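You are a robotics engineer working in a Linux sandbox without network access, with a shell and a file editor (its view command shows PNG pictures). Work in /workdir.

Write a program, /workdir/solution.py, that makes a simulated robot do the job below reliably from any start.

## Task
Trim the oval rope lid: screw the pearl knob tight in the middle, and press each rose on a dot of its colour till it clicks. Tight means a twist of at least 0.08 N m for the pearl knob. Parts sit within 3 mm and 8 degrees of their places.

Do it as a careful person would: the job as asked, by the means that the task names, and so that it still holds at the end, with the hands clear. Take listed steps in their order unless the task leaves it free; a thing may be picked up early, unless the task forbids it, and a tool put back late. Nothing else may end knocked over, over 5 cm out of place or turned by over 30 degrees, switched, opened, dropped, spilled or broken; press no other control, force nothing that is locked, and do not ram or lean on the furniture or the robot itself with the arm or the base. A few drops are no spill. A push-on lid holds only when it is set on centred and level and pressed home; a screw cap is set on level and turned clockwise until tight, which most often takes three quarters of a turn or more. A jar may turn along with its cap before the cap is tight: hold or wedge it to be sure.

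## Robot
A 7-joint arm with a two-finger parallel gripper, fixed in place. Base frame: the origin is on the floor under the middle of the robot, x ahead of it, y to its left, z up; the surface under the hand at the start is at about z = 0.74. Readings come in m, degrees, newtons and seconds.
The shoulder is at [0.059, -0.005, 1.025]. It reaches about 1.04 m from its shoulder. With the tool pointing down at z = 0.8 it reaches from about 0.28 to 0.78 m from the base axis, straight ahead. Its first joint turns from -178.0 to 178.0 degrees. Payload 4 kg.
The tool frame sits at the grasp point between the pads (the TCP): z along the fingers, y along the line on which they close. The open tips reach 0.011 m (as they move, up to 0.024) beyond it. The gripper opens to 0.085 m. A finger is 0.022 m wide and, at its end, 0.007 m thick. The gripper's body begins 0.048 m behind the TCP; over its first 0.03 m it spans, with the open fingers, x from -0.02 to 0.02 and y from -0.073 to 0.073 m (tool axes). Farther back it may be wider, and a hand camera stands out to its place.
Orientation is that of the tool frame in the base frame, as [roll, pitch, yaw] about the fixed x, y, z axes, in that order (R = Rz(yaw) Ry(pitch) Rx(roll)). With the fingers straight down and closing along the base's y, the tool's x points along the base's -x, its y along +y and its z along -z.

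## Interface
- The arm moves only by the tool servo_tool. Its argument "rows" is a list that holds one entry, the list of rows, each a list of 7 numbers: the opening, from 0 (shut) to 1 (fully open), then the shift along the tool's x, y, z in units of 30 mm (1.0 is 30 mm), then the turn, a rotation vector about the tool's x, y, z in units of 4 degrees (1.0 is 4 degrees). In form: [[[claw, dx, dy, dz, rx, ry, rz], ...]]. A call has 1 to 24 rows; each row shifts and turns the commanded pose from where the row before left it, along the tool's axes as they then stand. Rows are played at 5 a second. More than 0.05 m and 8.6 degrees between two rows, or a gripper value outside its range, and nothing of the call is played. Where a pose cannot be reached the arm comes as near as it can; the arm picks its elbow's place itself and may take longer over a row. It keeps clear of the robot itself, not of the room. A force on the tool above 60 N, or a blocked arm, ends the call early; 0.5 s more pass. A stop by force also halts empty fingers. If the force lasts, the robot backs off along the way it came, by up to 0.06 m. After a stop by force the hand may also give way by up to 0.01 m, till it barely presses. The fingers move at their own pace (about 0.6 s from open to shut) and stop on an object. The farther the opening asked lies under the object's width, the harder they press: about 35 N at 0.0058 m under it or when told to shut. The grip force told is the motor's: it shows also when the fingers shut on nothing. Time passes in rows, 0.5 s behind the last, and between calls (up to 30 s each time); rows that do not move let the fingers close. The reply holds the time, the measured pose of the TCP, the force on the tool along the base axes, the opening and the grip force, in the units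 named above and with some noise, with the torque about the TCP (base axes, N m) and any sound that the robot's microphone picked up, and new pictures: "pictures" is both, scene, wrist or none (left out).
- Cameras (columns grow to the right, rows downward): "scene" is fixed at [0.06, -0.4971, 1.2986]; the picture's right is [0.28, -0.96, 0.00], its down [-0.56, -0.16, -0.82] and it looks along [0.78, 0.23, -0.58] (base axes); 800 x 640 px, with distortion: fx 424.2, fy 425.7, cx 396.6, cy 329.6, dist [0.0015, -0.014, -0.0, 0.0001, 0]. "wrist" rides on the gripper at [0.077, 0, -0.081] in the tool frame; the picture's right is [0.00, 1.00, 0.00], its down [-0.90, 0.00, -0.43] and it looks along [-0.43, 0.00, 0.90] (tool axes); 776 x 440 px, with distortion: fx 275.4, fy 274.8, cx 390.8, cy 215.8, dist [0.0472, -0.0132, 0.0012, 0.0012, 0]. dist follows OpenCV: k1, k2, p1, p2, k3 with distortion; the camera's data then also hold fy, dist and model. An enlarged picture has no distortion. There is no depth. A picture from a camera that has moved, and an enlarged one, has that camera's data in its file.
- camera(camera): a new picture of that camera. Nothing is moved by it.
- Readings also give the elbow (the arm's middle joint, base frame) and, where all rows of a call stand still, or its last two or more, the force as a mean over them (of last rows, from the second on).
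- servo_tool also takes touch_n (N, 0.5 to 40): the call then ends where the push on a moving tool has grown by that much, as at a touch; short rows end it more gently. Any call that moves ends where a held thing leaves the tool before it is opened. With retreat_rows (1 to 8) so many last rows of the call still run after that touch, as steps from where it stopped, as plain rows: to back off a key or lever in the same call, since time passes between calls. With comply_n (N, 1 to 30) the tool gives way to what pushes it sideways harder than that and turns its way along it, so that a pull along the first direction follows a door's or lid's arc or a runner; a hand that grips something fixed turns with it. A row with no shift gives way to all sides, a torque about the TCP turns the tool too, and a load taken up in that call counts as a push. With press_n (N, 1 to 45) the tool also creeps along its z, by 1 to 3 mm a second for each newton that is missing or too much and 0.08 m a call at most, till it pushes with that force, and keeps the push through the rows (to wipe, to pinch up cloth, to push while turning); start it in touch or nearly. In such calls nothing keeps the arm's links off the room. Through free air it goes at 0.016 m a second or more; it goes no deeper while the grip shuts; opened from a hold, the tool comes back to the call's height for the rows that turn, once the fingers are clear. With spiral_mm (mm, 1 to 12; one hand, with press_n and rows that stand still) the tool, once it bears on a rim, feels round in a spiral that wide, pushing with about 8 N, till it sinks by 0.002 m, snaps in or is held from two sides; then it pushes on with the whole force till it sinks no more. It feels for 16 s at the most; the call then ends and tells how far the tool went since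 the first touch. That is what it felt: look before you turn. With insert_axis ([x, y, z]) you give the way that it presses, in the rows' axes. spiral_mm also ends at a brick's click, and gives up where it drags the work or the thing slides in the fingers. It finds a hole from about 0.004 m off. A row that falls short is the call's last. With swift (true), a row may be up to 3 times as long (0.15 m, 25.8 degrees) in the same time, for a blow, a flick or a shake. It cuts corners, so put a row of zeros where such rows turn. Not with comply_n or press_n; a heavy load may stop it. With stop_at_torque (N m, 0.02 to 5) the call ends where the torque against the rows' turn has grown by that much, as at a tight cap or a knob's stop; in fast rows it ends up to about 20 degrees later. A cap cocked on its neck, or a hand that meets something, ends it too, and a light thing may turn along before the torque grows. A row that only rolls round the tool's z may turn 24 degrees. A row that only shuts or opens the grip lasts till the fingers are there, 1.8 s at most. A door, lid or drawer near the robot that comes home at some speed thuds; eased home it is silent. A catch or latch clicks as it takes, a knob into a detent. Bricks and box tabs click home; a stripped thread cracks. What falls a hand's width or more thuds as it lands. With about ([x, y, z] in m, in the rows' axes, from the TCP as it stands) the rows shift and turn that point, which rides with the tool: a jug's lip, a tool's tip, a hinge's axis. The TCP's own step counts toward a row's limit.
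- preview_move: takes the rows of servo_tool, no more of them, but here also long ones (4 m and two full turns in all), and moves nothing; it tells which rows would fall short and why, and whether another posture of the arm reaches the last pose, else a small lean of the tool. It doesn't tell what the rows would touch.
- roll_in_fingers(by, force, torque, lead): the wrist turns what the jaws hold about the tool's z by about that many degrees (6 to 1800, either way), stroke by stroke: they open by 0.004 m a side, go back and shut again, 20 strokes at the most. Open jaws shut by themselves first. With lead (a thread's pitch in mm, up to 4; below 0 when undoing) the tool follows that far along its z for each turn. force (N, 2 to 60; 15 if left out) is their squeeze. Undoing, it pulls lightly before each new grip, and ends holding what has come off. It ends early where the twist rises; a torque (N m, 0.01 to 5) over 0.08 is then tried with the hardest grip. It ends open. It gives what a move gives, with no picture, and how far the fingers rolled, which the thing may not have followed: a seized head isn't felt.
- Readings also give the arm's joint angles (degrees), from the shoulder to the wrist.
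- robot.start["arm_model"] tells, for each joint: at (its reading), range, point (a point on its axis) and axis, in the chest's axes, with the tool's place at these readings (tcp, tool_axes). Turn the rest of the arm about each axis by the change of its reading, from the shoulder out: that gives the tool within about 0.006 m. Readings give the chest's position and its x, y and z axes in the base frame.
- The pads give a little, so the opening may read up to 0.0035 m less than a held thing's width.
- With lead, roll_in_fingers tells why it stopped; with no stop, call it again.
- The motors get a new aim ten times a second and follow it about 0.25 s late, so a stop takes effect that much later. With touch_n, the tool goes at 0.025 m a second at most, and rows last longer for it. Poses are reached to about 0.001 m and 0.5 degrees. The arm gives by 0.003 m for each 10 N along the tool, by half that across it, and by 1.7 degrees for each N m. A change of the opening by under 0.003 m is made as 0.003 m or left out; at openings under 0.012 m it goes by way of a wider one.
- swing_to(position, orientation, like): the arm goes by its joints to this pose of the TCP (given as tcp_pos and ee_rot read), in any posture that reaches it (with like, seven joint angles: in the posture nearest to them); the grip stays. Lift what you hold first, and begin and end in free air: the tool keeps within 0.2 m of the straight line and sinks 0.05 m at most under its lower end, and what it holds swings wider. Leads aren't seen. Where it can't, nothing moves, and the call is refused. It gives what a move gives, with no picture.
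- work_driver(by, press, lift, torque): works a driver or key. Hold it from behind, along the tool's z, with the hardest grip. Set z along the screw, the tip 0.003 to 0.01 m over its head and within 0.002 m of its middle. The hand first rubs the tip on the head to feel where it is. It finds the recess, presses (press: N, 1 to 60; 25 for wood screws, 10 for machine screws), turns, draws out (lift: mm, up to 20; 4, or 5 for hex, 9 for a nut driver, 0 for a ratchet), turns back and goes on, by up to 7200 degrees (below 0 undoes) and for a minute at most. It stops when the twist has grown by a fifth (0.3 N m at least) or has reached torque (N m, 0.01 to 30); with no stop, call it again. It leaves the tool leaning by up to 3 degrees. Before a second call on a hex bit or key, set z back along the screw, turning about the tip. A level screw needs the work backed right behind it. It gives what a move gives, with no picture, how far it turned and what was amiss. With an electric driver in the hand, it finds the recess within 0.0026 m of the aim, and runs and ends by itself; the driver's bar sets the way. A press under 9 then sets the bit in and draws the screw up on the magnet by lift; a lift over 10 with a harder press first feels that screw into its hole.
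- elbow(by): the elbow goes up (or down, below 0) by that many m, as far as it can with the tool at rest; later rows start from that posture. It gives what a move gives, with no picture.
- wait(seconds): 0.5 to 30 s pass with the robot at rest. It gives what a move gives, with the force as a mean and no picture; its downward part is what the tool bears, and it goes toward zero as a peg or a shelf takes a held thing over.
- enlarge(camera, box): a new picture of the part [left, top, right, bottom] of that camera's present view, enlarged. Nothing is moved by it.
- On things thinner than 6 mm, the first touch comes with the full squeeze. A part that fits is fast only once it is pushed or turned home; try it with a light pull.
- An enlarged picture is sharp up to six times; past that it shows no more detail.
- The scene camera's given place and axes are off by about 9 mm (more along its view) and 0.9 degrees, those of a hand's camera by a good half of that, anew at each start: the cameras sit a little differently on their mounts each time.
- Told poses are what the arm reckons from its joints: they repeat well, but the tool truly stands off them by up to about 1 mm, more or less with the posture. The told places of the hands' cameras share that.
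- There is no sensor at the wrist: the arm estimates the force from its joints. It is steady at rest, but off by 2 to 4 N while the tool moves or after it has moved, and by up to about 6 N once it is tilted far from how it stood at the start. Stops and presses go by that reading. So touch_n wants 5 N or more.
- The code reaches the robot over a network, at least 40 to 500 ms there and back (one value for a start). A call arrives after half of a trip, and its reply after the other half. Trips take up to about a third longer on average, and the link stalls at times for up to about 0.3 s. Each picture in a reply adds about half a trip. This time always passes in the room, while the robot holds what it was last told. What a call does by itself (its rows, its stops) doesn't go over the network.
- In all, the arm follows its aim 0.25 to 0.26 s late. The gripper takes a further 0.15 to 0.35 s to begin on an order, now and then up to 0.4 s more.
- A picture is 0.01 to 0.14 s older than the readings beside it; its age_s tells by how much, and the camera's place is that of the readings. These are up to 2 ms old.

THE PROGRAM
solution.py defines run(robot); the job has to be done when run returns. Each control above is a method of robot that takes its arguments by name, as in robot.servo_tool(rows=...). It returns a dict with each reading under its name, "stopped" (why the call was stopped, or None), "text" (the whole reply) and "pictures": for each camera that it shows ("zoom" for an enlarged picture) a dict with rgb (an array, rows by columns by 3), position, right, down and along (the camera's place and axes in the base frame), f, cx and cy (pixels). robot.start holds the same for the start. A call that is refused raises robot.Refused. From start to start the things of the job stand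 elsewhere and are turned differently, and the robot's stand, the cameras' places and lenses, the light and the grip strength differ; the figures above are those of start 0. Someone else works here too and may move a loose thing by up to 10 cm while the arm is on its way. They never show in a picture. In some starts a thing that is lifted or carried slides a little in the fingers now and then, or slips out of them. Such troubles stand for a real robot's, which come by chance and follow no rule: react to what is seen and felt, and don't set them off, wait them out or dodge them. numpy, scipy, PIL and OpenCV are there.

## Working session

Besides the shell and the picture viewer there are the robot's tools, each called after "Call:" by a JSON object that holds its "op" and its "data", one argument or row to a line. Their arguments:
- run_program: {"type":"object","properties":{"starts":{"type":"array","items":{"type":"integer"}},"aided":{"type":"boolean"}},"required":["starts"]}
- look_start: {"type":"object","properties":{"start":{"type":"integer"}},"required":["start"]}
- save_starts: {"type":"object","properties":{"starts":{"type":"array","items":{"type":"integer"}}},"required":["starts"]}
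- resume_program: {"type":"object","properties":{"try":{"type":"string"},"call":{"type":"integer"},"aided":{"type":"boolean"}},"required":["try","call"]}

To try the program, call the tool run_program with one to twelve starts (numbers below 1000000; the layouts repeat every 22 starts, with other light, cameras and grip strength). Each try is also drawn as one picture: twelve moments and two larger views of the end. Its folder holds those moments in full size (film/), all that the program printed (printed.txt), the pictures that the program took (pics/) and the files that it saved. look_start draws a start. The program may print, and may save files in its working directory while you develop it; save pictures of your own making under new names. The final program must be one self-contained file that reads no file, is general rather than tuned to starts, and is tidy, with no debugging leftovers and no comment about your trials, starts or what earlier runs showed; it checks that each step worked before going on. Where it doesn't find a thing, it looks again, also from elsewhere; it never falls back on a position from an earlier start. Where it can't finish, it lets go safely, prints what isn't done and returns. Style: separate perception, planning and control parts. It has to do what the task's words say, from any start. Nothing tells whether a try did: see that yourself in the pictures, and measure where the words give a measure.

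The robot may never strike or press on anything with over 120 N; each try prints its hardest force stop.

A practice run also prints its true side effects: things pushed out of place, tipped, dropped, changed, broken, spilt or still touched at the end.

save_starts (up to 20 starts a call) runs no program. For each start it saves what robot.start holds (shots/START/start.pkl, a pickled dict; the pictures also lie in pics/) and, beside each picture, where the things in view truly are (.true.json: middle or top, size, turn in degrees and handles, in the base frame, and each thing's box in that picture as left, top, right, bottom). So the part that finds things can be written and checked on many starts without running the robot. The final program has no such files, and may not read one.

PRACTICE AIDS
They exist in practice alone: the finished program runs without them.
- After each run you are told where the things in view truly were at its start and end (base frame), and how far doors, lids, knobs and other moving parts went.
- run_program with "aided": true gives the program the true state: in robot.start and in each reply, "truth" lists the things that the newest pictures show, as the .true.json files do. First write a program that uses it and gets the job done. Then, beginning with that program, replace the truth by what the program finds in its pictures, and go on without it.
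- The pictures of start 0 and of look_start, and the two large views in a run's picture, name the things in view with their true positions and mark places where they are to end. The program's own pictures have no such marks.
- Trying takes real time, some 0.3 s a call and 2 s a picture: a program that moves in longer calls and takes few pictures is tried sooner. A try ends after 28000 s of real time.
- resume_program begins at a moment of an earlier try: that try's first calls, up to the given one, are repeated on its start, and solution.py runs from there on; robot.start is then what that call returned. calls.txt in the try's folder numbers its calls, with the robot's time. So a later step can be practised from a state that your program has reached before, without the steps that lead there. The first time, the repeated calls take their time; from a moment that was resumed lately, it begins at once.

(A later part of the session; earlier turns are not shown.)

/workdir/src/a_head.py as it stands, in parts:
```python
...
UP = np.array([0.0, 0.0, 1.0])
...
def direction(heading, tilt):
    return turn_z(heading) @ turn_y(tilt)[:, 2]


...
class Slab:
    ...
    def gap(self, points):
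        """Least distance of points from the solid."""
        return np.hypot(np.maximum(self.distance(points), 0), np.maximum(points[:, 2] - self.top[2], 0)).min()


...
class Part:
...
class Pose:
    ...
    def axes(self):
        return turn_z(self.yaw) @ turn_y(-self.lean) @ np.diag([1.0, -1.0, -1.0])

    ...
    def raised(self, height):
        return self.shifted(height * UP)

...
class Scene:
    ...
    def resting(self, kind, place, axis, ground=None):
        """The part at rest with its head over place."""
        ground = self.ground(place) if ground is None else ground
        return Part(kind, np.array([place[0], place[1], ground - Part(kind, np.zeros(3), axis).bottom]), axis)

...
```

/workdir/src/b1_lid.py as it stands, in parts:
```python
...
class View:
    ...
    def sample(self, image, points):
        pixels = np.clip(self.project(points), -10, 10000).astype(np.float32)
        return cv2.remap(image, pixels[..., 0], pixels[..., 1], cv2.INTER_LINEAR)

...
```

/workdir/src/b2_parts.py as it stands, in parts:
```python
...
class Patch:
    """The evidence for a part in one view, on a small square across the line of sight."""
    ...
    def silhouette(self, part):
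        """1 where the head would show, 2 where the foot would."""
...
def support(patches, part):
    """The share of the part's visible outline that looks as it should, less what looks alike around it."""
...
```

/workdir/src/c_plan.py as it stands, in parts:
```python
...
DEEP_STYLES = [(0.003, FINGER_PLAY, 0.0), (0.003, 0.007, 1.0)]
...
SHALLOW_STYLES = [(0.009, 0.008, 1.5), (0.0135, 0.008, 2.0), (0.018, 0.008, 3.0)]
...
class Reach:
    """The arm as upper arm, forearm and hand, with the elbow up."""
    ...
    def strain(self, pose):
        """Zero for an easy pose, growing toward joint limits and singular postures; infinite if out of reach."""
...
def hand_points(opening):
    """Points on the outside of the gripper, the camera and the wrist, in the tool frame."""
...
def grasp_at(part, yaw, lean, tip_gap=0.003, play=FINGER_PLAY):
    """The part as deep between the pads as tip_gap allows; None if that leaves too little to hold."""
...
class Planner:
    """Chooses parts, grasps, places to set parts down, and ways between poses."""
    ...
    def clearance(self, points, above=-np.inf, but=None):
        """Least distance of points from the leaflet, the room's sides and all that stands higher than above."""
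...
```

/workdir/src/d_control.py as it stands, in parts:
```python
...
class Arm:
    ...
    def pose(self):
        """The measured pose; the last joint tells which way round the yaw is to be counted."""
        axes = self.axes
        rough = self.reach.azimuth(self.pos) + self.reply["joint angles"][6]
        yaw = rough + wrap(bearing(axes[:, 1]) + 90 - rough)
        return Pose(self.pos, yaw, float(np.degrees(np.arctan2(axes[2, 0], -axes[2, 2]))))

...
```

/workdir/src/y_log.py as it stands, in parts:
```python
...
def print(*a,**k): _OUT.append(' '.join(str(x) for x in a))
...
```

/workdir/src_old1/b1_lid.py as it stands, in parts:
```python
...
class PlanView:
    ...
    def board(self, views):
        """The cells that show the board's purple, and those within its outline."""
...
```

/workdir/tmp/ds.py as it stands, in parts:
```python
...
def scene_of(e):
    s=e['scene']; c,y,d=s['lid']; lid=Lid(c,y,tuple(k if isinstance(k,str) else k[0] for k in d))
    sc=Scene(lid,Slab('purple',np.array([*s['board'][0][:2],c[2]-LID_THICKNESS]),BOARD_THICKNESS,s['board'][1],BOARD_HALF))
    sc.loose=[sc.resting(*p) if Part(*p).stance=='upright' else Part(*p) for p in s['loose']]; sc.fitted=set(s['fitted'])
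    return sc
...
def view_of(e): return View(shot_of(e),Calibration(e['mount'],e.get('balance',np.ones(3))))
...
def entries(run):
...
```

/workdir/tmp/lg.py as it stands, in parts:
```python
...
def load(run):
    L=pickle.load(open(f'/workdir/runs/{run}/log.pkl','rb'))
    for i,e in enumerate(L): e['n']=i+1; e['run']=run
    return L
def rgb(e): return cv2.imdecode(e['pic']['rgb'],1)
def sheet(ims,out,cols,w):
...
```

Call:
{"op": "run_program", "data": {
  "starts": [66,69,71,72,75,76,77,245],
  "aided": true
}}

```text
start 66: the program ran to its end; ended at 750 s after 329 calls; force stops 0; side effects: none; picture: runs/021_start66/film.png
truly, at the start (base frame, m): press rose middle [0.738, -0.008, 0.768], turned 37.0 degrees; press rose middle [0.72, -0.265, 0.768], turned -55.0 degrees; press rose middle [0.669, 0.108, 0.768], turned -177.0 degrees; press rose middle [0.583, 0.092, 0.768], turned -119.0 degrees; press rose middle [0.628, -0.018, 0.768], turned 167.0 degrees; press rose middle [0.596, -0.314, 0.768], turned 153.0 degrees; pearl knob middle [0.778, -0.359, 0.769], turned 16.0 degrees; napkin middle [0.625, 0.362, 0.759], its own corners [[0.63, 0.475, 0.741], [0.667, 0.383, 0.741], [0.585, 0.269, 0.741], [0.54, 0.422, 0.741]], 33% lying open
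truly, at the end (base frame, m): press rose middle [0.771, -0.138, 0.785], turned 29.0 degrees; press rose middle [0.65, -0.186, 0.785], turned -103.0 degrees; press rose middle [0.648, -0.096, 0.785], turned 172.0 degrees; press rose middle [0.607, -0.142, 0.785], turned -137.0 degrees; press rose middle [0.728, -0.094, 0.785], turned -139.0 degrees; press rose middle [0.73, -0.184, 0.785], turned 136.0 degrees; pearl knob middle [0.689, -0.14, 0.79], turned 25.0 degrees; oval rope lid middle [0.689, -0.14, 0.767], turned 1.0 degrees; purple work board middle [0.69, -0.2, 0.753], turned -90.0 degrees; leaflet middle [0.976, -0.189, 0.873], turned -90.0 degrees
INJ pearl knob lid [ 0.767 -0.109  0.771] 0.055 15
INJ red rose near [ 0.603 -0.147  0.771] 0.021 12
Trying again: the red rose did not click
INJ pink rose board [ 0.572 -0.352  0.771] 0.042 12
INJ yellow rose lid [ 0.728 -0.189  0.771] 0.051 12
Done: the knob is tight and the six roses are home.

start 69: the program ran to its end; ended at 1661 s after 769 calls; force stops 0; side effects: none; picture: runs/021_start69/film.png
truly, at the start (base frame, m): press rose middle [0.721, 0.02, 0.768], turned -40.0 degrees; press rose middle [0.661, -0.252, 0.768], turned -165.0 degrees; press rose middle [0.585, 0.046, 0.768], turned 26.0 degrees; press rose middle [0.675, 0.206, 0.768], turned 101.0 degrees; press rose middle [0.715, -0.249, 0.768], turned -75.0 degrees; press rose middle [0.751, -0.476, 0.768], turned 6.0 degrees; pearl knob middle [0.704, -0.314, 0.769], turned -77.0 degrees; oval rope lid middle [0.69, -0.09, 0.767], turned 0.0 degrees; purple work board middle [0.69, -0.15, 0.753], turned -90.0 degrees
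truly, at the end (base frame, m): press rose middle [0.771, -0.09, 0.785], turned -137.0 degrees; press rose middle [0.649, -0.134, 0.785], turned -158.0 degrees; press rose middle [0.729, -0.135, 0.785], turned -22.0 degrees; press rose middle [0.607, -0.089, 0.785], turned 120.0 degrees; press rose middle [0.729, -0.045, 0.785], turned 43.0 degrees; press rose middle [0.649, -0.044, 0.785], turned 71.0 degrees; pearl knob middle [0.862, -0.094, 0.759], turned 165.0 degrees; oval rope lid middle [0.689, -0.09, 0.767], turned -1.0 degrees; purple work board middle [0.69, -0.15, 0.753], turned -90.0 degrees; leaflet middle [0.973, -0.15, 0.873], turned -88.0 degrees
INJ pearl knob edge [ 0.815 -0.093  0.772] 0.05 20
Trying again: no loose pearl knob was found
Trying again: no loose pearl knob was found
Trying again: no way to take the pearl knob where it is
Trying again: no way to take the pearl knob where it is
Trying again: no way to take the pearl knob where it is
Trying again: no way to take the pearl knob where it is
Trying again: no loose pearl knob was found
Trying again: no way to take the pearl knob where it is
Trying again: no way to take the pearl knob where it is
Trying again: no way to take the pearl knob where it is
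Trying again: the red rose is not between the fingers
Trying again: the red rose is not between the fingers
INJ pink rose edge [ 0.746 -0.01   0.772] 0.056 42
INJ yellow rose lid [ 0.695 -0.101  0.772] 0.053 20
Not done: pearl knob

start 71: the program ran to its end; ended at 815 s after 354 calls; force stops 0; side effects: none; picture: runs/021_start71/film.png
truly, at the start (base frame, m): press rose middle [0.712, -0.033, 0.768], turned -32.0 degrees; press rose middle [0.831, -0.073, 0.768], turned -18.0 degrees; press rose middle [0.658, 0.398, 0.768], turned 25.0 degrees; press rose middle [0.575, 0.24, 0.768], turned 112.0 degrees; press rose middle [0.636, 0.222, 0.768], turned 42.0 degrees; press rose middle [0.596, -0.08, 0.768], turned -128.0 degrees; pearl knob middle [0.78, -0.111, 0.769], turned 103.0 degrees
truly, at the end (base frame, m): press rose middle [0.771, 0.112, 0.785], turned -70.0 degrees; press rose middle [0.65, 0.065, 0.785], turned -2.0 degrees; press rose middle [0.648, 0.154, 0.785], turned 0.0 degrees; press rose middle [0.607, 0.109, 0.785], turned 17.0 degrees; press rose middle [0.728, 0.156, 0.785], turned -25.0 degrees; press rose middle [0.73, 0.066, 0.785], turned 131.0 degrees; pearl knob middle [0.689, 0.11, 0.79], turned -137.0 degrees; oval rope lid middle [0.689, 0.11, 0.767], turned 1.0 degrees; purple work board middle [0.69, 0.05, 0.753], turned -90.0 degrees; leaflet middle [0.973, 0.03, 0.873], turned -92.0 degrees
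INJ pearl knob near [0.674 0.106 0.77 ] 0.03 0
INJ red rose lid [0.629 0.128 0.77 ] 0.054 27
INJ red rose board [ 0.596 -0.041  0.77 ] 0.056 20
INJ pink rose lid [0.743 0.149 0.77 ] 0.036 42
INJ yellow rose near [0.733 0.067 0.77 ] 0.022 12
Done: the knob is tight and the six roses are home.

start 72: the program ran to its end; ended at 803 s after 368 calls; force stops 0; side effects: none; picture: runs/021_start72/film.png
truly, at the start (base frame, m): press rose middle [0.679, -0.039, 0.768], turned -18.0 degrees; press rose middle [0.756, -0.126, 0.768], turned 171.0 degrees; press rose middle [0.579, 0.317, 0.768], turned 110.0 degrees; press rose middle [0.618, 0.442, 0.768], turned -106.0 degrees; press rose middle [0.648, 0.283, 0.768], turned -132.0 degrees; press rose middle [0.766, -0.242, 0.768], turned 25.0 degrees; pearl knob middle [0.733, -0.014, 0.769], turned 10.0 degrees; oval rope lid middle [0.69, 0.11, 0.767], turned 0.0 degrees; purple work board middle [0.69, 0.05, 0.753], turned -90.0 degrees
truly, at the end (base frame, m): press rose middle [0.771, 0.111, 0.785], turned -7.0 degrees; press rose middle [0.65, 0.065, 0.785], turned 180.0 degrees; press rose middle [0.73, 0.066, 0.785], turned 77.0 degrees; press rose middle [0.607, 0.109, 0.785], turned -132.0 degrees; press rose middle [0.729, 0.156, 0.785], turned -147.0 degrees; press rose middle [0.649, 0.155, 0.785], turned 74.0 degrees; pearl knob middle [0.689, 0.11, 0.79], turned -105.0 degrees; oval rope lid middle [0.689, 0.11, 0.767], turned 1.0 degrees; purple work board middle [0.69, 0.05, 0.753], turned -90.0 degrees; leaflet middle [0.975, 0.117, 0.873], turned -92.0 degrees
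INJ pearl knob near [0.697 0.113 0.771] 0.027 0
Trying again: the pearl knob is not between the fingers
INJ yellow rose lid [0.619 0.102 0.771] 0.037 27
Trying again: the yellow rose is not between the fingers
Done: the knob is tight and the six roses are home.

start 75: the program ran to its end; ended at 784 s after 355 calls; force stops 0; side effects: none; picture: runs/021_start75/film.png
truly, at the start (base frame, m): press rose middle [0.676, 0.133, 0.768], turned -112.0 degrees; press rose middle [0.754, -0.18, 0.768], turned -92.0 degrees; press rose middle [0.56, 0.158, 0.768], turned 99.0 degrees; press rose middle [0.651, 0.286, 0.768], turned -14.0 degrees; press rose middle [0.629, -0.192, 0.768], turned 14.0 degrees; press rose middle [0.732, -0.435, 0.768], turned 163.0 degrees; pearl knob middle [0.686, -0.241, 0.769], turned -13.0 degrees; napkin middle [0.626, 0.462, 0.759], its own corners [[0.63, 0.575, 0.741], [0.667, 0.483, 0.741], [0.585, 0.369, 0.741], [0.54, 0.522, 0.741]], 33% lying open
truly, at the end (base frame, m): press rose middle [0.771, -0.039, 0.785], turned -123.0 degrees; press rose middle [0.728, 0.005, 0.785], turned -43.0 degrees; press rose middle [0.73, -0.085, 0.785], turned 31.0 degrees; press rose middle [0.607, -0.042, 0.785], turned -45.0 degrees; press rose middle [0.65, -0.086, 0.785], turned 26.0 degrees; press rose middle [0.648, 0.004, 0.785], turned 172.0 degrees; pearl knob middle [0.689, -0.04, 0.79], turned 40.0 degrees; oval rope lid middle [0.689, -0.04, 0.767], turned 1.0 degrees; purple work board middle [0.69, -0.1, 0.753], turned -90.0 degrees; leaflet middle [0.97, -0.083, 0.873], turned -90.0 degrees
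INJ pearl knob edge [ 0.566 -0.026  0.77 ] 0.039 0
INJ pink rose lid [ 0.657 -0.056  0.77 ] 0.044 12
INJ yellow rose lid [ 0.61  -0.086  0.77 ] 0.05 20
Trying again: the fingers met something over the yellow rose
Trying again: the fingers met something over the yellow rose
Done: the knob is tight and the six roses are home.

start 76: the program ran to its end; ended at 739 s after 341 calls; force stops 0; side effects: none; picture: runs/021_start76/film.png
truly, at the start (base frame, m): press rose middle [0.727, 0.021, 0.768], turned -131.0 degrees; press rose middle [0.652, -0.425, 0.768], turned 114.0 degrees; press rose middle [0.548, -0.006, 0.768], turned -157.0 degrees; press rose middle [0.729, 0.139, 0.768], turned 154.0 degrees; press rose middle [0.629, -0.001, 0.768], turned -85.0 degrees; press rose middle [0.597, -0.368, 0.768], turned 104.0 degrees; pearl knob middle [0.809, -0.362, 0.769], turned 52.0 degrees; napkin middle [0.625, 0.363, 0.759], its own corners [[0.63, 0.476, 0.741], [0.667, 0.384, 0.741], [0.585, 0.269, 0.741], [0.54, 0.422, 0.741]], 33% lying open
truly, at the end (base frame, m): press rose middle [0.771, -0.142, 0.785], turned -103.0 degrees; press rose middle [0.648, -0.184, 0.785], turned 98.0 degrees; press rose middle [0.65, -0.094, 0.785], turned 150.0 degrees; press rose middle [0.607, -0.138, 0.785], turned 131.0 degrees; press rose middle [0.73, -0.096, 0.785], turned -83.0 degrees; press rose middle [0.728, -0.186, 0.785], turned 119.0 degrees; pearl knob middle [0.689, -0.14, 0.79], turned 144.0 degrees; oval rope lid middle [0.689, -0.14, 0.767], turned -1.0 degrees; purple work board middle [0.69, -0.2, 0.753], turned -90.0 degrees; leaflet middle [0.973, -0.188, 0.873], turned -90.0 degrees
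INJ pearl knob lid [ 0.748 -0.165  0.771] 0.038 0
INJ red rose edge [ 0.807 -0.109  0.771] 0.058 42
INJ pink rose near [ 0.652 -0.18   0.771] 0.024 20
INJ yellow rose edge [ 0.595 -0.198  0.771] 0.052 12
Done: the knob is tight and the six roses are home.

start 77: the program ran to its end; ended at 1003 s after 425 calls; force stops 0; side effects: none; picture: runs/021_start77/film.png
truly, at the start (base frame, m): press rose middle [0.722, -0.249, 0.768], turned 32.0 degrees; press rose middle [0.763, -0.322, 0.768], turned 63.0 degrees; press rose middle [0.721, 0.18, 0.768], turned -173.0 degrees; press rose middle [0.705, 0.054, 0.768], turned -173.0 degrees; press rose middle [0.765, 0.02, 0.768], turned -2.0 degrees; press rose middle [0.685, -0.529, 0.768], turned 76.0 degrees; pearl knob middle [0.649, -0.396, 0.769], turned -78.0 degrees; napkin middle [0.625, 0.362, 0.759], its own corners [[0.63, 0.475, 0.741], [0.667, 0.383, 0.741], [0.585, 0.269, 0.741], [0.54, 0.422, 0.741]], 33% lying open
truly, at the end (base frame, m): press rose middle [0.607, -0.139, 0.785], turned -169.0 degrees; press rose middle [0.649, -0.185, 0.785], turned 71.0 degrees; press rose middle [0.65, -0.095, 0.785], turned 168.0 degrees; press rose middle [0.771, -0.141, 0.785], turned 166.0 degrees; press rose middle [0.73, -0.095, 0.785], turned -23.0 degrees; press rose middle [0.729, -0.185, 0.785], turned -72.0 degrees; pearl knob middle [0.689, -0.14, 0.79], turned 17.0 degrees; oval rope lid middle [0.689, -0.14, 0.767], turned -1.0 degrees; purple work board middle [0.69, -0.2, 0.753], turned -90.0 degrees; leaflet middle [0.974, -0.13, 0.873], turned -91.0 degrees
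INJ pearl knob lid [ 0.692 -0.178  0.771] 0.051 15
INJ red rose edge [ 0.815 -0.146  0.771] 0.049 27
INJ red rose board [0.64  0.062 0.771] 0.039 42
Trying again: the red rose is not where it was
INJ pink rose board [0.705 0.047 0.771] 0.042 27
INJ pink rose near [ 0.651 -0.196  0.771] 0.039 12
INJ yellow rose near [ 0.717 -0.184  0.771] 0.025 52
Trying again: the yellow rose is not between the fingers
Done: the knob is tight and the six roses are home.

start 245: the program ran to its end; ended at 1187 s after 550 calls; force stops 0; side effects: none; picture: runs/021_start245/film.png
truly, at the start (base frame, m): press rose middle [0.721, 0.02, 0.768], turned -40.0 degrees; press rose middle [0.661, -0.252, 0.768], turned -165.0 degrees; press rose middle [0.585, 0.046, 0.768], turned 26.0 degrees; press rose middle [0.675, 0.206, 0.768], turned 101.0 degrees; press rose middle [0.715, -0.249, 0.768], turned -75.0 degrees; press rose middle [0.751, -0.476, 0.768], turned 6.0 degrees; pearl knob middle [0.704, -0.314, 0.769], turned -77.0 degrees; napkin middle [0.625, 0.412, 0.759], its own corners [[0.63, 0.525, 0.741], [0.667, 0.433, 0.741], [0.585, 0.319, 0.741], [0.54, 0.472, 0.741]], 33% lying open
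truly, at the end (base frame, m): press rose middle [0.771, -0.09, 0.785], turned -81.0 degrees; press rose middle [0.649, -0.136, 0.785], turned -159.0 degrees; press rose middle [0.729, -0.135, 0.785], turned -94.0 degrees; press rose middle [0.621, -0.078, 0.784], turned 108.0 degrees; press rose middle [0.729, -0.045, 0.785], turned -49.0 degrees; press rose middle [0.649, -0.046, 0.785], turned 105.0 degrees; pearl knob middle [0.689, -0.091, 0.79], turned -84.0 degrees; oval rope lid middle [0.689, -0.091, 0.767], turned 0.0 degrees; purple work board middle [0.69, -0.15, 0.753], turned -90.0 degrees; leaflet middle [0.972, -0.15, 0.873], turned -88.0 degrees
INJ pearl knob near [ 0.688 -0.09   0.771] 0.039 15
INJ red rose lid [ 0.705 -0.118  0.771] 0.059 27
INJ red rose near [ 0.607 -0.084  0.771] 0.034 42
Trying again: the red rose is not where it was
Trying again: the red rose is not where it was
Trying again: the red rose is not where it was
Trying again: the red rose is not where it was
Trying again: the red rose is not where it was
Trying again: the red rose is not where it was
Trying again: the red rose is not where it was
Trying again: the red rose is not where it was
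Trying again: the red rose is not where it was
Trying again: the red rose is not where it was
Trying again: the red rose is not where it was
INJ yellow rose edge [ 0.587 -0.039  0.771] 0.05 12
Trying again: the yellow rose is not between the fingers
INJ yellow rose lid [ 0.755 -0.06   0.771] 0.055 20
Not done: red rose
```

```bash
cd /workdir && grep -n "INJ\|Trying\|find_parts .\+\|inspect_part\|handling" runs/021_start245/trace.txt | sed -n 20,36p | cut -c1-200; grep -n "line_up/inspect/enlarged" runs/021_start245/trace.txt | sed -n 1,12p; echo; grep -n "INJ\|Trying\|find_parts .*knob\|inspect_part\|handling" runs/021_start69/trace.txt | sed -n 8,30p | cut -c1-100;  grep -o "knob [a-z]* \[[^]]*\] h[-0-9]* t[0-9]*" runs/021_start69/trace.txt | tail -8
```

```text
111:   >handling [0.6208, -0.3515, 0.7846] yaw-30 lean0 w0.030 play0.016 -> None
144:   >handling [0.7213, 0.0175, 0.7864] yaw90 lean12 w0.030 play0.016 -> None
149:   >inspect_part red upright [0.7214, 0.019, 0.7771] h0 t0 from red upright [0.7213, 0.0195, 0.7771] h0 t0
151:   >handling [0.7214, 0.0171, 0.7864] yaw90 lean12 w0.030 play0.016 -> None
157:INJ red rose lid [ 0.705 -0.118  0.771] 0.059 27
160:Trying again: injected
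174:   >find_parts red tipped [0.7027, -0.1597, 0.7871] h-65 t80
175:   >find_parts red tipped [0.7027, -0.1597, 0.7871] h-65 t80; pink upright [0.6613, -0.2541, 0.7771] h0 t0; pink upright [0.7155, -0.2505, 0.7771] h0 t0; red upright [0.6745, 0.2057, 0.7771] h0 t0
176:   >handling [0.6988, -0.1516, 0.7979] yaw25 lean0 w0.030 play0.007 -> [0.701, 0.0979, 0.7816] yaw-7 lean0
181:   >inspect_part red tipped [0.7014, -0.1604, 0.7871] h-71 t80 from red tipped [0.7027, -0.1597, 0.7871] h-65 t80
182:   >handling [0.6984, -0.1519, 0.7979] yaw19 lean0 w0.030 play0.016 -> [0.701, 0.0979, 0.7816] yaw-7 lean0
192:   >handling [0.6995, 0.0821, 0.784] yaw-96 lean-30 w0.030 play0.016 -> [0.6983, 0.1008, 0.7858] yaw-82 lean50
197:   >inspect_part red tipped [0.7034, 0.0886, 0.7708] h-90 t80 from red tipped [0.7002, 0.0885, 0.7708] h-96 t80
198:   >handling [0.7033, 0.0821, 0.784] yaw-90 lean-30 w0.030 play0.016 -> [0.6983, 0.1008, 0.7858] yaw-82 lean50
208:   >handling [0.6978, 0.0889, 0.7864] yaw10 lean12 w0.030 play0.016 -> None
212:   >inspect_part red upright [0.7002, 0.0884, 0.7771] h0 t0 from red upright [0.6998, 0.0892, 0.7771] h0 t0
214:   >handling [0.6982, 0.088, 0.7864] yaw10 lean12 w0.030 play0.016 -> None
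29:#26 line_up/inspect/enlarged/photo enlarge
46:#39 line_up/inspect/enlarged/photo enlarge
78:#62 line_up/inspect/enlarged/photo enlarge
93:#74 line_up/inspect/enlarged/photo enlarge
108:#85 line_up/inspect/enlarged/photo enlarge
148:#116 line_up/inspect/enlarged/photo enlarge
180:#139 line_up/inspect/enlarged/photo enlarge
196:#152 line_up/inspect/enlarged/photo enlarge
211:#163 line_up/inspect/enlarged/photo enlarge
239:#184 line_up/inspect/enlarged/photo enlarge
272:#207 line_up/inspect/enlarged/photo enlarge
295:#223 line_up/inspect/enlarged/photo enlarge

56:INJ pearl knob edge [ 0.815 -0.093  0.772] 0.05 20
59:Trying again: injected
116:Trying again: no loose pearl knob was found
171:Trying again: no loose pearl knob was found
225:   >find_parts pink upright [0.6617, -0.2526, 0.7772] h0 t0; pink upright [0.7162, -0.2491, 0.77
226:Trying again: no way to take the pearl knob where it is
281:   >find_parts pink upright [0.6617, -0.2529, 0.7772] h0 t0; pink upright [0.7164, -0.2494, 0.77
282:Trying again: no way to take the pearl knob where it is
336:   >find_parts pink upright [0.6617, -0.2529, 0.7772] h0 t0; pink upright [0.7164, -0.2494, 0.77
337:Trying again: no way to take the pearl knob where it is
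391:   >find_parts pink upright [0.6615, -0.2528, 0.7772] h0 t0; pink upright [0.7161, -0.2492, 0.77
392:Trying again: no way to take the pearl knob where it is
447:Trying again: no loose pearl knob was found
501:   >find_parts pink upright [0.6616, -0.2527, 0.7772] h0 t0; pink upright [0.7163, -0.2492, 0.77
502:Trying again: no way to take the pearl knob where it is
556:   >find_parts pink upright [0.6615, -0.2531, 0.7772] h0 t0; pink upright [0.7162, -0.2491, 0.77
557:Trying again: no way to take the pearl knob where it is
611:   >find_parts pink upright [0.6617, -0.2528, 0.7772] h0 t0; pink upright [0.7162, -0.2493, 0.77
612:Trying again: no way to take the pearl knob where it is
628:   >handling [0.7217, 0.0191, 0.7865] yaw90 lean12 w0.030 play0.016 -> None
633:   >inspect_part red upright [0.7214, 0.0204, 0.7772] h0 t0 from red upright [0.7217, 0.0211, 0.
635:   >handling [0.7214, 0.0184, 0.7865] yaw90 lean12 w0.030 play0.016 -> None
641:Trying again: the red rose is not between the fingers
knob upright [0.6195, -0.3288, 0.7772] h0 t0
knob askew [0.8638, -0.0913, 0.7549] h12 t155
knob askew [0.8669, -0.0923, 0.7556] h-0 t142
knob askew [0.8639, -0.0914, 0.7551] h12 t155
knob askew [0.8669, -0.0924, 0.757] h3 t139
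knob askew [0.8638, -0.0923, 0.7548] h2 t157
knob askew [0.8644, -0.0914, 0.7544] h9 t154
knob askew [0.8638, -0.0934, 0.755] h-5 t156
```

View /workdir/runs/021_start69/film.png

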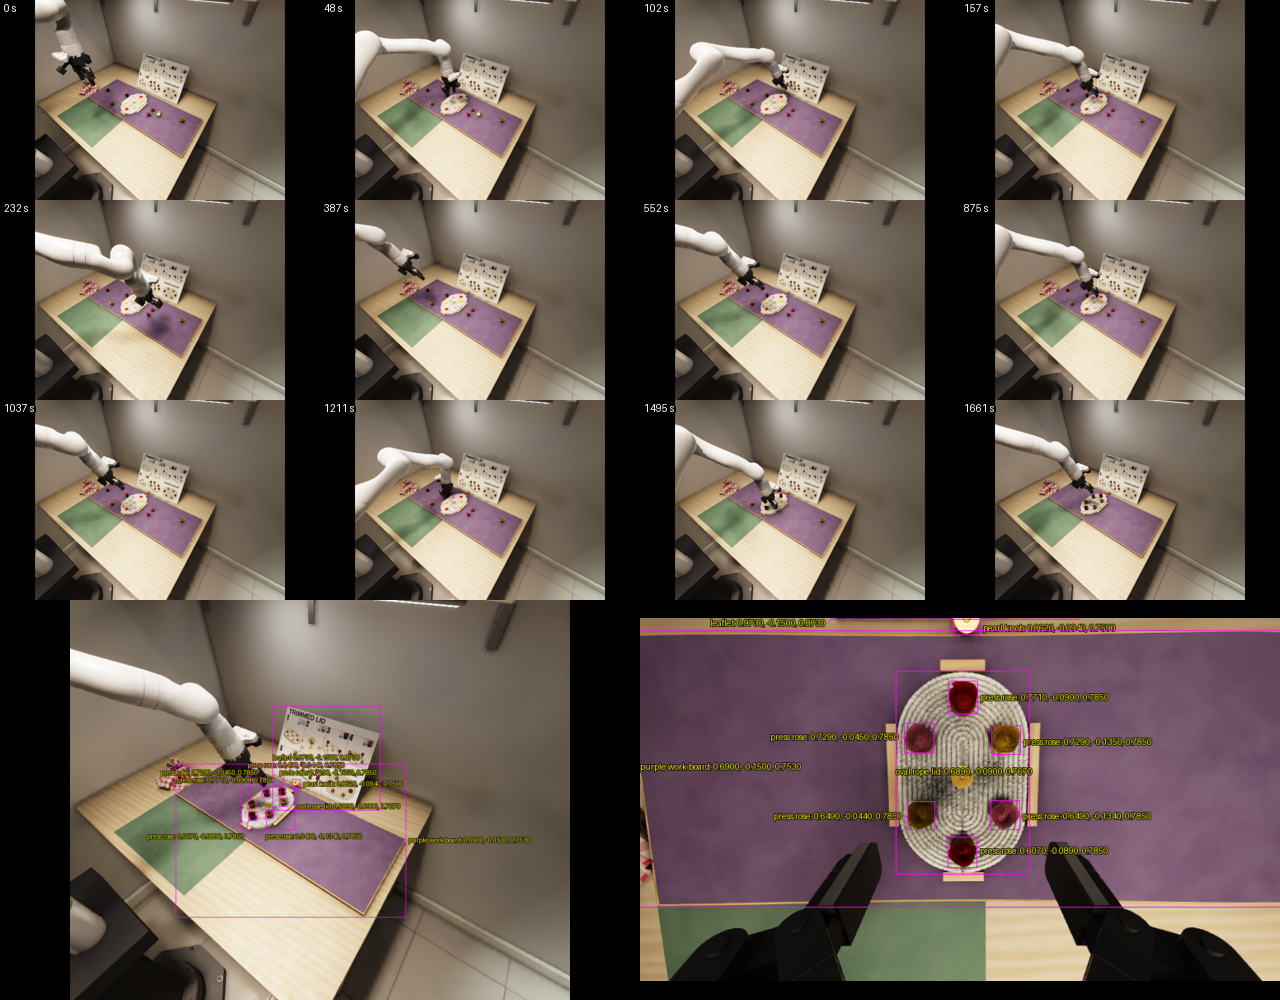

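```bash
cd /workdir && grep -n "INJ\|Trying\|find_parts .\+\|inspect_part\|handling" runs/021_start245/trace.txt | sed -n 37,56p | cut -c1-170; python3 - <<'E'
import sys; sys.path.insert(0,'tmp')
from lg import *
L=load('021_start245')
sel=[e for e in L if 'pic' in e and e['name']=='enlarge' and 205<e['n']<245]
sheet([(rgb(e),f"#{e['n']} yaw {e['tool'][1]:.0f} lean {e['tool'][2]:.0f}") for e in sel],'/workdir/tmp/m.png',3,440)
for e in sel[:4]:
    print(e['n'],[ (t['centre'],t.get('tilt')) for t in e['pic'].get('truth',[]) if t['name']=='press rose' and abs(t['centre'][1]+0.09)<0.03 and t['centre'][0]<0.7])
E
```

```text
235:   >handling [0.6727, 0.205, 0.7864] yaw20 lean12 w0.030 play0.016 -> None
240:   >inspect_part red upright [0.674, 0.2046, 0.7771] h0 t0 from red upright [0.6745, 0.2057, 0.7771] h0 t0
242:   >handling [0.6721, 0.2039, 0.7864] yaw20 lean12 w0.030 play0.016 -> None
248:INJ red rose near [ 0.607 -0.084  0.771] 0.034 42
251:Trying again: injected
265:   >find_parts red upright [0.6201, -0.0774, 0.7934] h0 t0
266:   >find_parts red upright [0.6201, -0.0774, 0.7934] h0 t0; pink upright [0.6613, -0.2541, 0.7771] h0 t0; pink upright [0.7155, -0.2504, 0.7771] h0 t0; yellow upright
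268:   >handling [0.6182, -0.0777, 0.8027] yaw10 lean12 w0.030 play0.016 -> None
273:   >inspect_part None from red upright [0.6201, -0.0774, 0.7934] h0 t0
274:Trying again: the red rose is not where it was
288:   >find_parts red upright [0.62, -0.0772, 0.7934] h0 t0
289:   >find_parts red upright [0.62, -0.0772, 0.7934] h0 t0; pink upright [0.6612, -0.2541, 0.7771] h0 t0; pink upright [0.7157, -0.2504, 0.7771] h0 t0; yellow upright [
291:   >handling [0.6181, -0.0775, 0.8027] yaw10 lean12 w0.030 play0.016 -> None
296:   >inspect_part None from red upright [0.62, -0.0772, 0.7934] h0 t0
297:Trying again: the red rose is not where it was
311:   >find_parts red upright [0.6204, -0.0774, 0.7934] h0 t0
312:   >find_parts red upright [0.6204, -0.0774, 0.7934] h0 t0; pink upright [0.7156, -0.2505, 0.7771] h0 t0; pink upright [0.6613, -0.2539, 0.7771] h0 t0; yellow upright
314:   >handling [0.6184, -0.0777, 0.8027] yaw10 lean12 w0.030 play0.016 -> None
319:   >inspect_part None from red upright [0.6204, -0.0774, 0.7934] h0 t0
320:Trying again: the red rose is not where it was
207 [([0.621, -0.076, 0.784], 0)]
213 [([0.621, -0.076, 0.784], 0)]
216 [([0.621, -0.076, 0.784], 0)]
219 [([0.621, -0.076, 0.784], 0)]
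```

View /workdir/tmp/m.png

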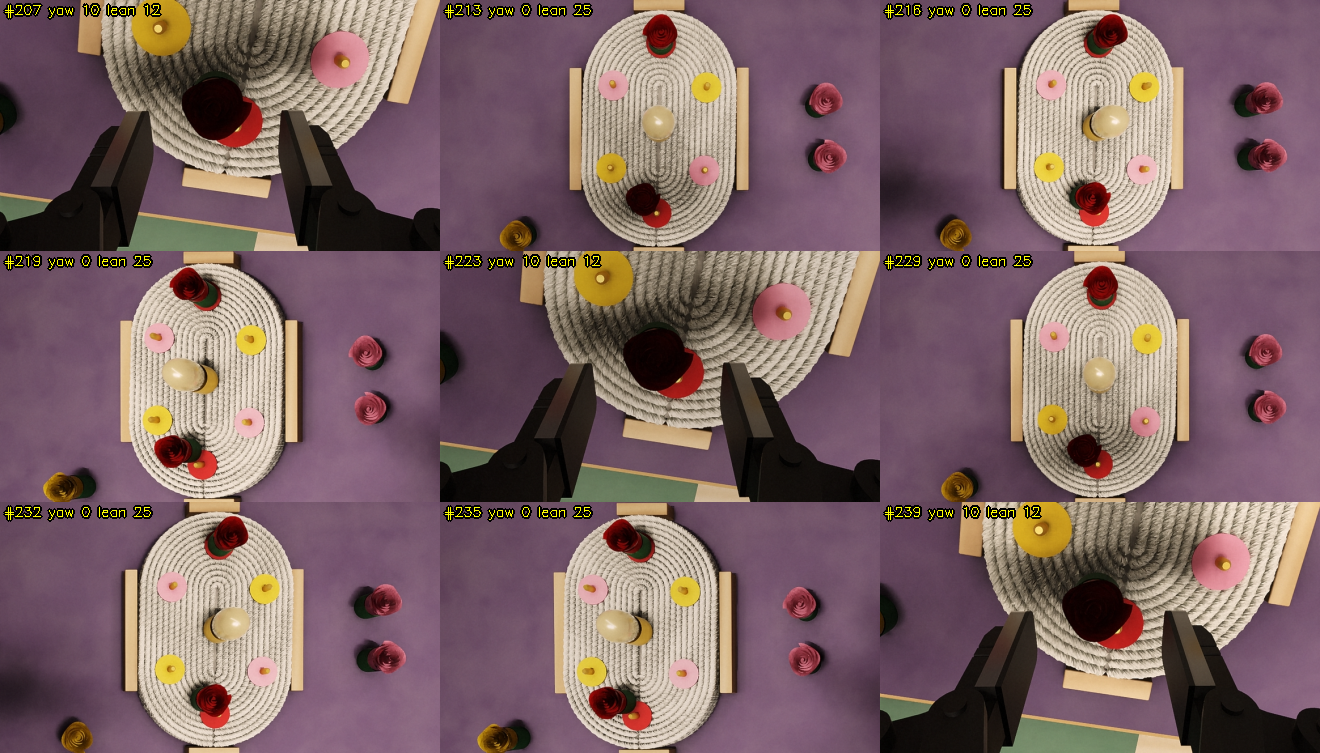

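```bash
cd /workdir/tmp && cat > t9.py <<'E'
from ds import *
P={e['n']:e for e in entries('021_start245')}
for n in (207,213,216):
    e=P[n]; v=view_of(e); sc=scene_of(e)
    p=sc.resting('red',np.array([0.6205,-0.077]),UP)
    pa=Patch(v,sc,p,[]); lab=pa.silhouette(p)
    N=Patch.COUNT; offs=(np.dstack(np.indices((N,N))[::-1])-N/2)*Patch.CELL
    im=v.sample(v.rgb,p.middle+offs@pa.axes[:,:2].T)
    print(n,np.percentile(im[lab==1],[10,50,90],axis=0).tolist(),support([pa],p), v.balance)
    print('  foot',np.percentile(im[lab==2],[10,50,90],axis=0).tolist() if (lab==2).any() else '')
    g=v.rgb.reshape(-1,3); print('  darkest',np.percentile(g,[0.1,1,5],axis=0).tolist())
E
python3 t9.py; cat t2.py
```

```text
207 [[11.0, 0.0, 0.0], [17.0, 1.0, 1.0], [43.0, 23.0, 15.5]] 0.093706004 [0.91712955 1.         1.1438396 ]
  foot [[19.0, 23.0, 12.0], [21.5, 25.0, 14.0], [38.5, 37.0, 25.5]]
  darkest [[0.0, 0.0, 0.0], [5.0, 0.0, 0.0], [14.0, 8.0, 6.0]]
213 [[21.0, 0.0, 0.0], [28.0, 1.0, 1.0], [48.0, 29.0, 22.0]] 0.5201197 [0.91712955 1.         1.1438396 ]
  foot 
  darkest [[12.0, 0.0, 0.0], [30.0, 4.0, 1.0], [80.0, 49.0, 42.0]]
216 [[47.0, 0.0, 0.0], [93.0, 5.0, 4.0], [142.0, 41.0, 33.0]] 0.72652906 [0.91712955 1.         1.1438396 ]
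  foot [[23.0, 28.0, 14.0], [31.0, 38.0, 22.0], [75.80000000000001, 64.80000000000001, 51.60000000000002]]
  darkest [[12.0, 0.0, 0.0], [31.0, 5.0, 2.0], [64.0, 36.0, 34.0]]
from ds import *
R=[];ims=[]
for run in runs(*sys.argv[1:]):
    for e in entries(run):
        if e['name']!='enlarge' or 'line_up' not in e['tag']: continue
        v=view_of(e); sc=scene_of(e); tool=v.shot.tool
        part=min(sc.loose,key=lambda p:level_distance(p.head,tool.pos))
        T=[p for p in truth(e) if level_distance(p.head,part.head)<0.015]
        guess=replace(part,head=part.head+np.append(np.random.randn(2)*0.002,0)); sc.swap(part,guess)
        t=time.time(); pa=Patch(v,sc,guess,sc.parts(but=guess)); got=inspect_part(v,sc,guess); t=time.time()-t
        if not T or got is None:
            g=fit_resting([pa],sc,guess.kind,guess.head)
            print(run,e['n'],part.kind,'truth',bool(T),'got',got is not None,support([pa],g)); ims.append((9,show(v,pa,guess,[g],f'{run[4:]} {e["n"]}'))); continue
        err=(got.middle-T[0].middle)*1000; ang=angle_between(got.axis,T[0].axis); s=support([pa],got)
        R.append((part.kind+' '+T[0].stance,*err[:2],ang,s,t))
        ims.append((np.hypot(*err[:2])+ang/8+3*max(0,0.7-s),show(v,pa,guess,[got],f'{run[4:]} {e["n"]}\n{err[:2].round(1)} {ang:.0f} s{s:.2f}')))
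for k in sorted({r[0] for r in R}):
    a=np.array([r[1:] for r in R if r[0]==k]); print(k,len(a),'mean',a.mean(0).round(2),'std',a.std(0).round(2),'maxerr',np.hypot(a[:,0],a[:,1]).max().round(1),'maxang',a[:,2].max().round(),'minsup',a[:,3].min().round(2))
ims.sort(key=lambda t:-t[0]); lg.sheet([i[1] for i in ims[:25]],'/workdir/tmp/m.png',5,340)
```

```bash
cd /workdir/tmp && cat > pl.py <<'E'
from ds import *
import pickle
exec(open('/workdir/src/c_plan.py').read())
start=pickle.load(open(sorted(glob.glob('/workdir/shots/*/start.pkl'))[0],'rb'))
reach=Reach(start)
E
cat > t10.py <<'E'
from pl import *
P=entries('021_start69'); e=[e for e in P if 'search' in e['tag']][20]
sc=scene_of(e); sc.loose=[]
p=Part('knob',np.array([0.8638,-0.0913,0.7549]),direction(12,155)); sc.loose=[p]
pl=Planner(reach,sc); print(sc.board.top,p.bottom,p.middle)
for lean in (15,30,45,60):
  for tg,play,_ in DEEP_STYLES[1:]+SHALLOW_STYLES:
    g=grasp_at(p,0,lean,tg,play)
    if not g: print(lean,tg,None); continue
    pts=g.pose.pos+hand_points(g.opening)@g.pose.axes.T
    ahead,aside,h=((pts-sc.board.top)).T
    print(lean,tg,round(reach.strain(g.pose),2),round(reach.strain(g.pose.raised(.04)),2),'leaf',(0.186+0.4*h-ahead).min().round(4),'board',sc.board.gap(pts).round(4),'all',round(pl.clearance(pts,p.bottom,p),4))
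for t in e['pic']['truth']:
    if t['name'] in('leaflet','pearl knob'): print(t)
ims=[(lg.rgb(x),str(x['n'])) for x in P if 'search' in x['tag'] and x['name']=='camera'][:1]
im=ims[0][0]; cv2.imwrite('m.png',cv2.resize(im[0:160,250:530,::-1],None,fx=4,fy=4,interpolation=cv2.INTER_CUBIC))
E
python3 t10.py
```

```text
[ 0.69       -0.15000001  0.75523822] 0.7399456489411421 [ 0.86235316 -0.09160754  0.75807208]
15 0.003 inf inf leaf -0.0193 board 0.002 all -0.0193
15 0.009 inf inf leaf -0.0164 board 0.0044 all -0.0164
15 0.0135 None
15 0.018 None
30 0.003 0.09 0.0 leaf -0.002 board 0.0026 all -0.002
30 0.009 0.06 0.0 leaf 0.0008 board 0.0043 all 0.0008
30 0.0135 None
30 0.018 None
45 0.003 inf inf leaf -0.0003 board 0.0022 all -0.0003
45 0.009 inf inf leaf 0.0021 board 0.0043 all 0.0021
45 0.0135 inf inf leaf 0.0039 board 0.0074 all 0.0039
45 0.018 None
60 0.003 inf inf leaf 0.0012 board 0.0 all 0.0
60 0.009 inf inf leaf 0.0042 board 0.0033 all 0.0013
60 0.0135 None
60 0.018 None
{'name': 'pearl knob', 'centre': [0.862, -0.093, 0.759], 'size': [0.03, 0.029, 0.037], 'yaw': 169.0, 'tilt': 156, 'foot_top_z': [0.736, 0.783]}
```

View /workdir/tmp/m.png

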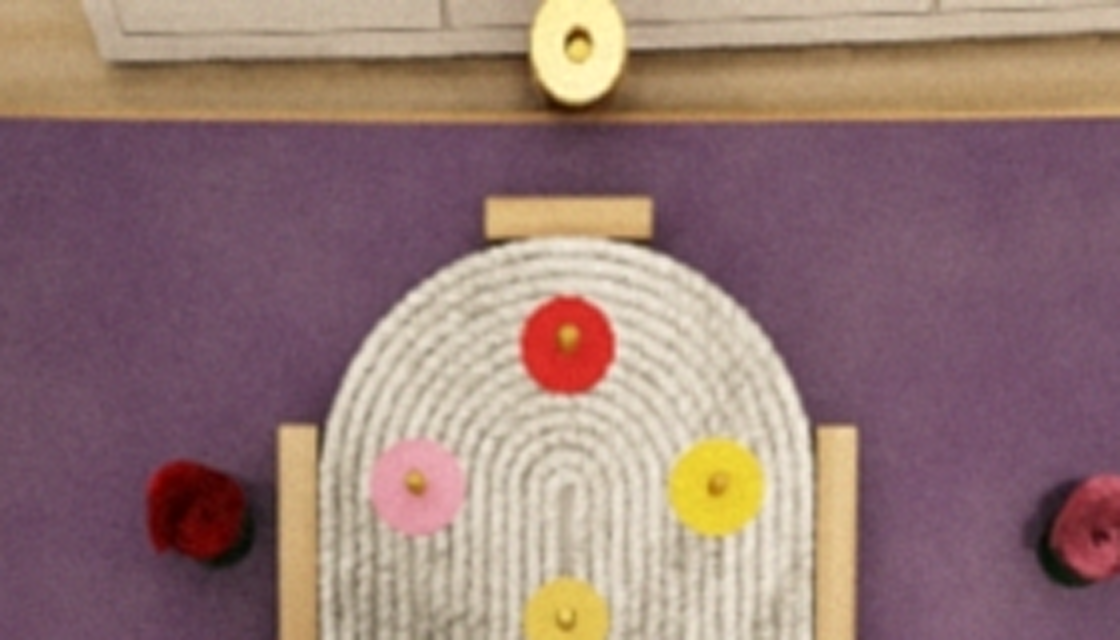

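```bash
cd /workdir && for r in 69 72 77 245 75 66; do echo == $r; grep -B4 "Trying again: .*\(not between\|met something\|did not click\)" runs/021_start$r/trace.txt | sed -E "s/'mean force: \[[^]]*\]'(, )?//; s/ \[\]//; s/ q=\[[^]]*\]//; s/ T=[-0-9.]*//" | cut -c1-200; done
```

```text
== 69
#507 t=1168.3 take_hold/feel_to {'touch_n': 9.0} p=[0.7218, 0.0183, 0.7876] F=[-0.6, -0.1, 0.1] o=0.0465 g=0.0 
#508 t=1169.9 take_hold/grip/set_opening  p=[0.7221, 0.0182, 0.7883] F=[-0.5, -0.5, 0.5] o=0.0303 g=24.9
#509 t=1171.6 lift/feel_to {'touch_n': 12.0} p=[0.7226, 0.0183, 0.802] F=[0.7, -0.7, -1.9] o=0.0303 g=24.6 
#510 t=1173.3 press_rose/_drop/travel/follow  p=[0.7359, -0.0235, 0.8249] F=[4.4, -0.8, -1.8] o=0.0183 g=0.0 ['stopped in row 4: the held thing left the tool; the commanded pose is now the measured on
Trying again: the red rose is not between the fingers
--
#551 t=1253.8 take_hold/feel_to {'touch_n': 9.0} p=[0.6721, 0.2063, 0.7866] F=[1.1, -0.5, -1.6] o=0.0465 g=0.0 
#552 t=1255.2 take_hold/grip/set_opening  p=[0.6721, 0.2062, 0.7865] F=[1.5, -1.0, -2.5] o=0.0309 g=24.3
#553 t=1256.9 lift/feel_to {'touch_n': 12.0} p=[0.6723, 0.2068, 0.7993] F=[2.5, -0.7, -3.1] o=0.0309 g=24.8 
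#554 t=1258.8 press_rose/_drop/travel/follow  p=[0.6456, 0.0834, 0.8147] F=[1.3, 0.4, -2.2] o=0.0183 g=0.0 ['stopped in row 6: the held thing left the tool; the commanded pose is now the measured one'
Trying again: the red rose is not between the fingers
== 72
#74 t=135.4 take_hold/feel_to {'touch_n': 9.0} p=[0.726, 0.1278, 0.7968] F=[-0.2, -0.7, -0.5] o=0.0504 g=0.0 
#75 t=136.6 take_hold/grip/set_opening  p=[0.7259, 0.1278, 0.7979] F=[-0.7, -0.3, -0.2] o=0.0296 g=26.8
#76 t=137.9 lift/feel_to {'touch_n': 12.0} p=[0.7252, 0.1271, 0.8101] F=[0.0, 0.4, -1.5] o=0.0296 g=26.3 
#77 t=139.9 put_down/travel/follow  p=[0.673, 0.0063, 0.8182] F=[0.7, 0.4, -0.8] o=0.0184 g=0.1 ['stopped in row 7: the held thing left the tool; the commanded pose is now the measured one']
Trying again: the pearl knob is not between the fingers
--
#306 t=690.9 press_rose/_drop/set_on_peg/travel/follow  p=[0.6488, 0.1521, 0.8238] F=[1.3, -2.7, 6.3] o=0.022 g=9.8 
#307 t=691.8 press_rose/_drop/set_on_peg/travel/follow  p=[0.6499, 0.1519, 0.8232] F=[1.9, -1.3, 11.5] o=0.022 g=9.8 
#308 t=692.8 press_rose/_drop/set_on_peg/travel/follow  p=[0.6498, 0.1519, 0.823] F=[5.1, -3.9, 15.2] o=0.022 g=10.3 
#309 t=693.8 press_rose/_drop/set_on_peg/follow  p=[0.6498, 0.1515, 0.8225] F=[3.5, -6.6, 23.0] o=0.0216 g=10.7 
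Trying again: the yellow rose is not between the fingers
== 77
#342 t=836.9 take_hold/feel_to {'touch_n': 9.0} p=[0.7155, -0.1552, 0.7984] F=[0.7, 0.0, 1.1] o=0.0415 g=0.0 
#343 t=838.3 take_hold/grip/set_opening  p=[0.7159, -0.1552, 0.7989] F=[0.5, 0.0, 1.6] o=0.0295 g=31.0
#344 t=840.0 lift/feel_to {'touch_n': 12.0} p=[0.7167, -0.1561, 0.8125] F=[0.8, -0.1, 0.4] o=0.0295 g=30.7 
#345 t=842.2 put_down/travel/follow  p=[0.7052, -0.024, 0.8437] F=[0.6, 1.2, 0.1] o=0.0185 g=0.1 ['stopped in row 8: the held thing left the tool; the commanded pose is now the measured one']
Trying again: the yellow rose is not between the fingers
== 245
#467 t=1041.1 take_hold/grip/set_opening  p=[0.638, 0.0879, 0.787] F=[-2.3, 0.8, 1.0] o=0.0304 g=36.9
#468 t=1042.7 lift/feel_to {'touch_n': 12.0} p=[0.6388, 0.0879, 0.7995] F=[-1.2, -0.1, -0.3] o=0.0304 g=36.2 
   >fitting_pose [0.7272, -0.1361, 0.8028] yaw-11 lean12
#469 t=1045.0 press_rose/_drop/set_on_peg/travel/follow  p=[0.6741, -0.0015, 0.85] F=[-1.7, -1.1, -1.0] o=0.018 g=0.1 ['stopped in row 8: the held thing left the tool; the commanded pose is now the me
Trying again: the yellow rose is not between the fingers
== 75
#298 t=699.8 take_hold/travel/follow  p=[0.6117, -0.0873, 0.8455] F=[1.5, -0.3, -0.5] o=0.0464 g=0.0 
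#299 t=701.4 take_hold/travel/follow  p=[0.612, -0.0869, 0.8402] F=[1.9, -1.6, 0.1] o=0.0464 g=0.1 
#300 t=702.5 take_hold/follow  p=[0.6116, -0.0872, 0.8284] F=[2.1, -0.6, 0.6] o=0.0464 g=0.2 
#301 t=704.6 take_hold/feel_to {'touch_n': 9.0} p=[0.6127, -0.0874, 0.8129] F=[-0.9, 0.2, 1.9] o=0.0464 g=0.0 ["stopped in row 8: the force on the tool changed by as much as was asked; the commanded p
Trying again: the fingers met something over the yellow rose
--
   >fitting_pose [0.6455, 0.0035, 0.8015] yaw1 lean12
   >handling [0.6104, -0.0874, 0.8015] yaw10 lean12 w0.030 play0.007 -> None
#318 t=728.8 take_hold/follow  p=[0.6111, -0.0864, 0.8293] F=[0.3, -2.0, -1.1] o=0.0376 g=0.2 
#319 t=731.1 take_hold/feel_to {'touch_n': 9.0} p=[0.6107, -0.0866, 0.8098] F=[0.1, -0.4, -0.2] o=0.0376 g=0.1 ["stopped in row 8: the force on the tool changed by as much as was asked; the commanded 
Trying again: the fingers met something over the yellow rose
== 66
#172 t=495.4 press_rose/press_till_click/press {'press_n': 45} p=[0.6079, -0.1403, 0.7966] F=[0.2, -0.4, 44.2] o=0.0305 g=35.9
#173 t=497.2 press_rose/press_till_click/press {'press_n': 1} p=[0.6063, -0.1408, 0.7977] F=[5.0, -1.7, 4.2] o=0.0305 g=35.6
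#174 t=499.0 press_rose/release/set_opening  p=[0.6064, -0.1408, 0.7978] F=[1.3, -0.6, -0.5] o=0.0468 g=0.0
#175 t=500.6 press_rose/rise  p=[0.6039, -0.1389, 0.8339] F=[0.8, -1.5, 0.2] o=0.0468 g=0.0 
Trying again: the red rose did not click
```

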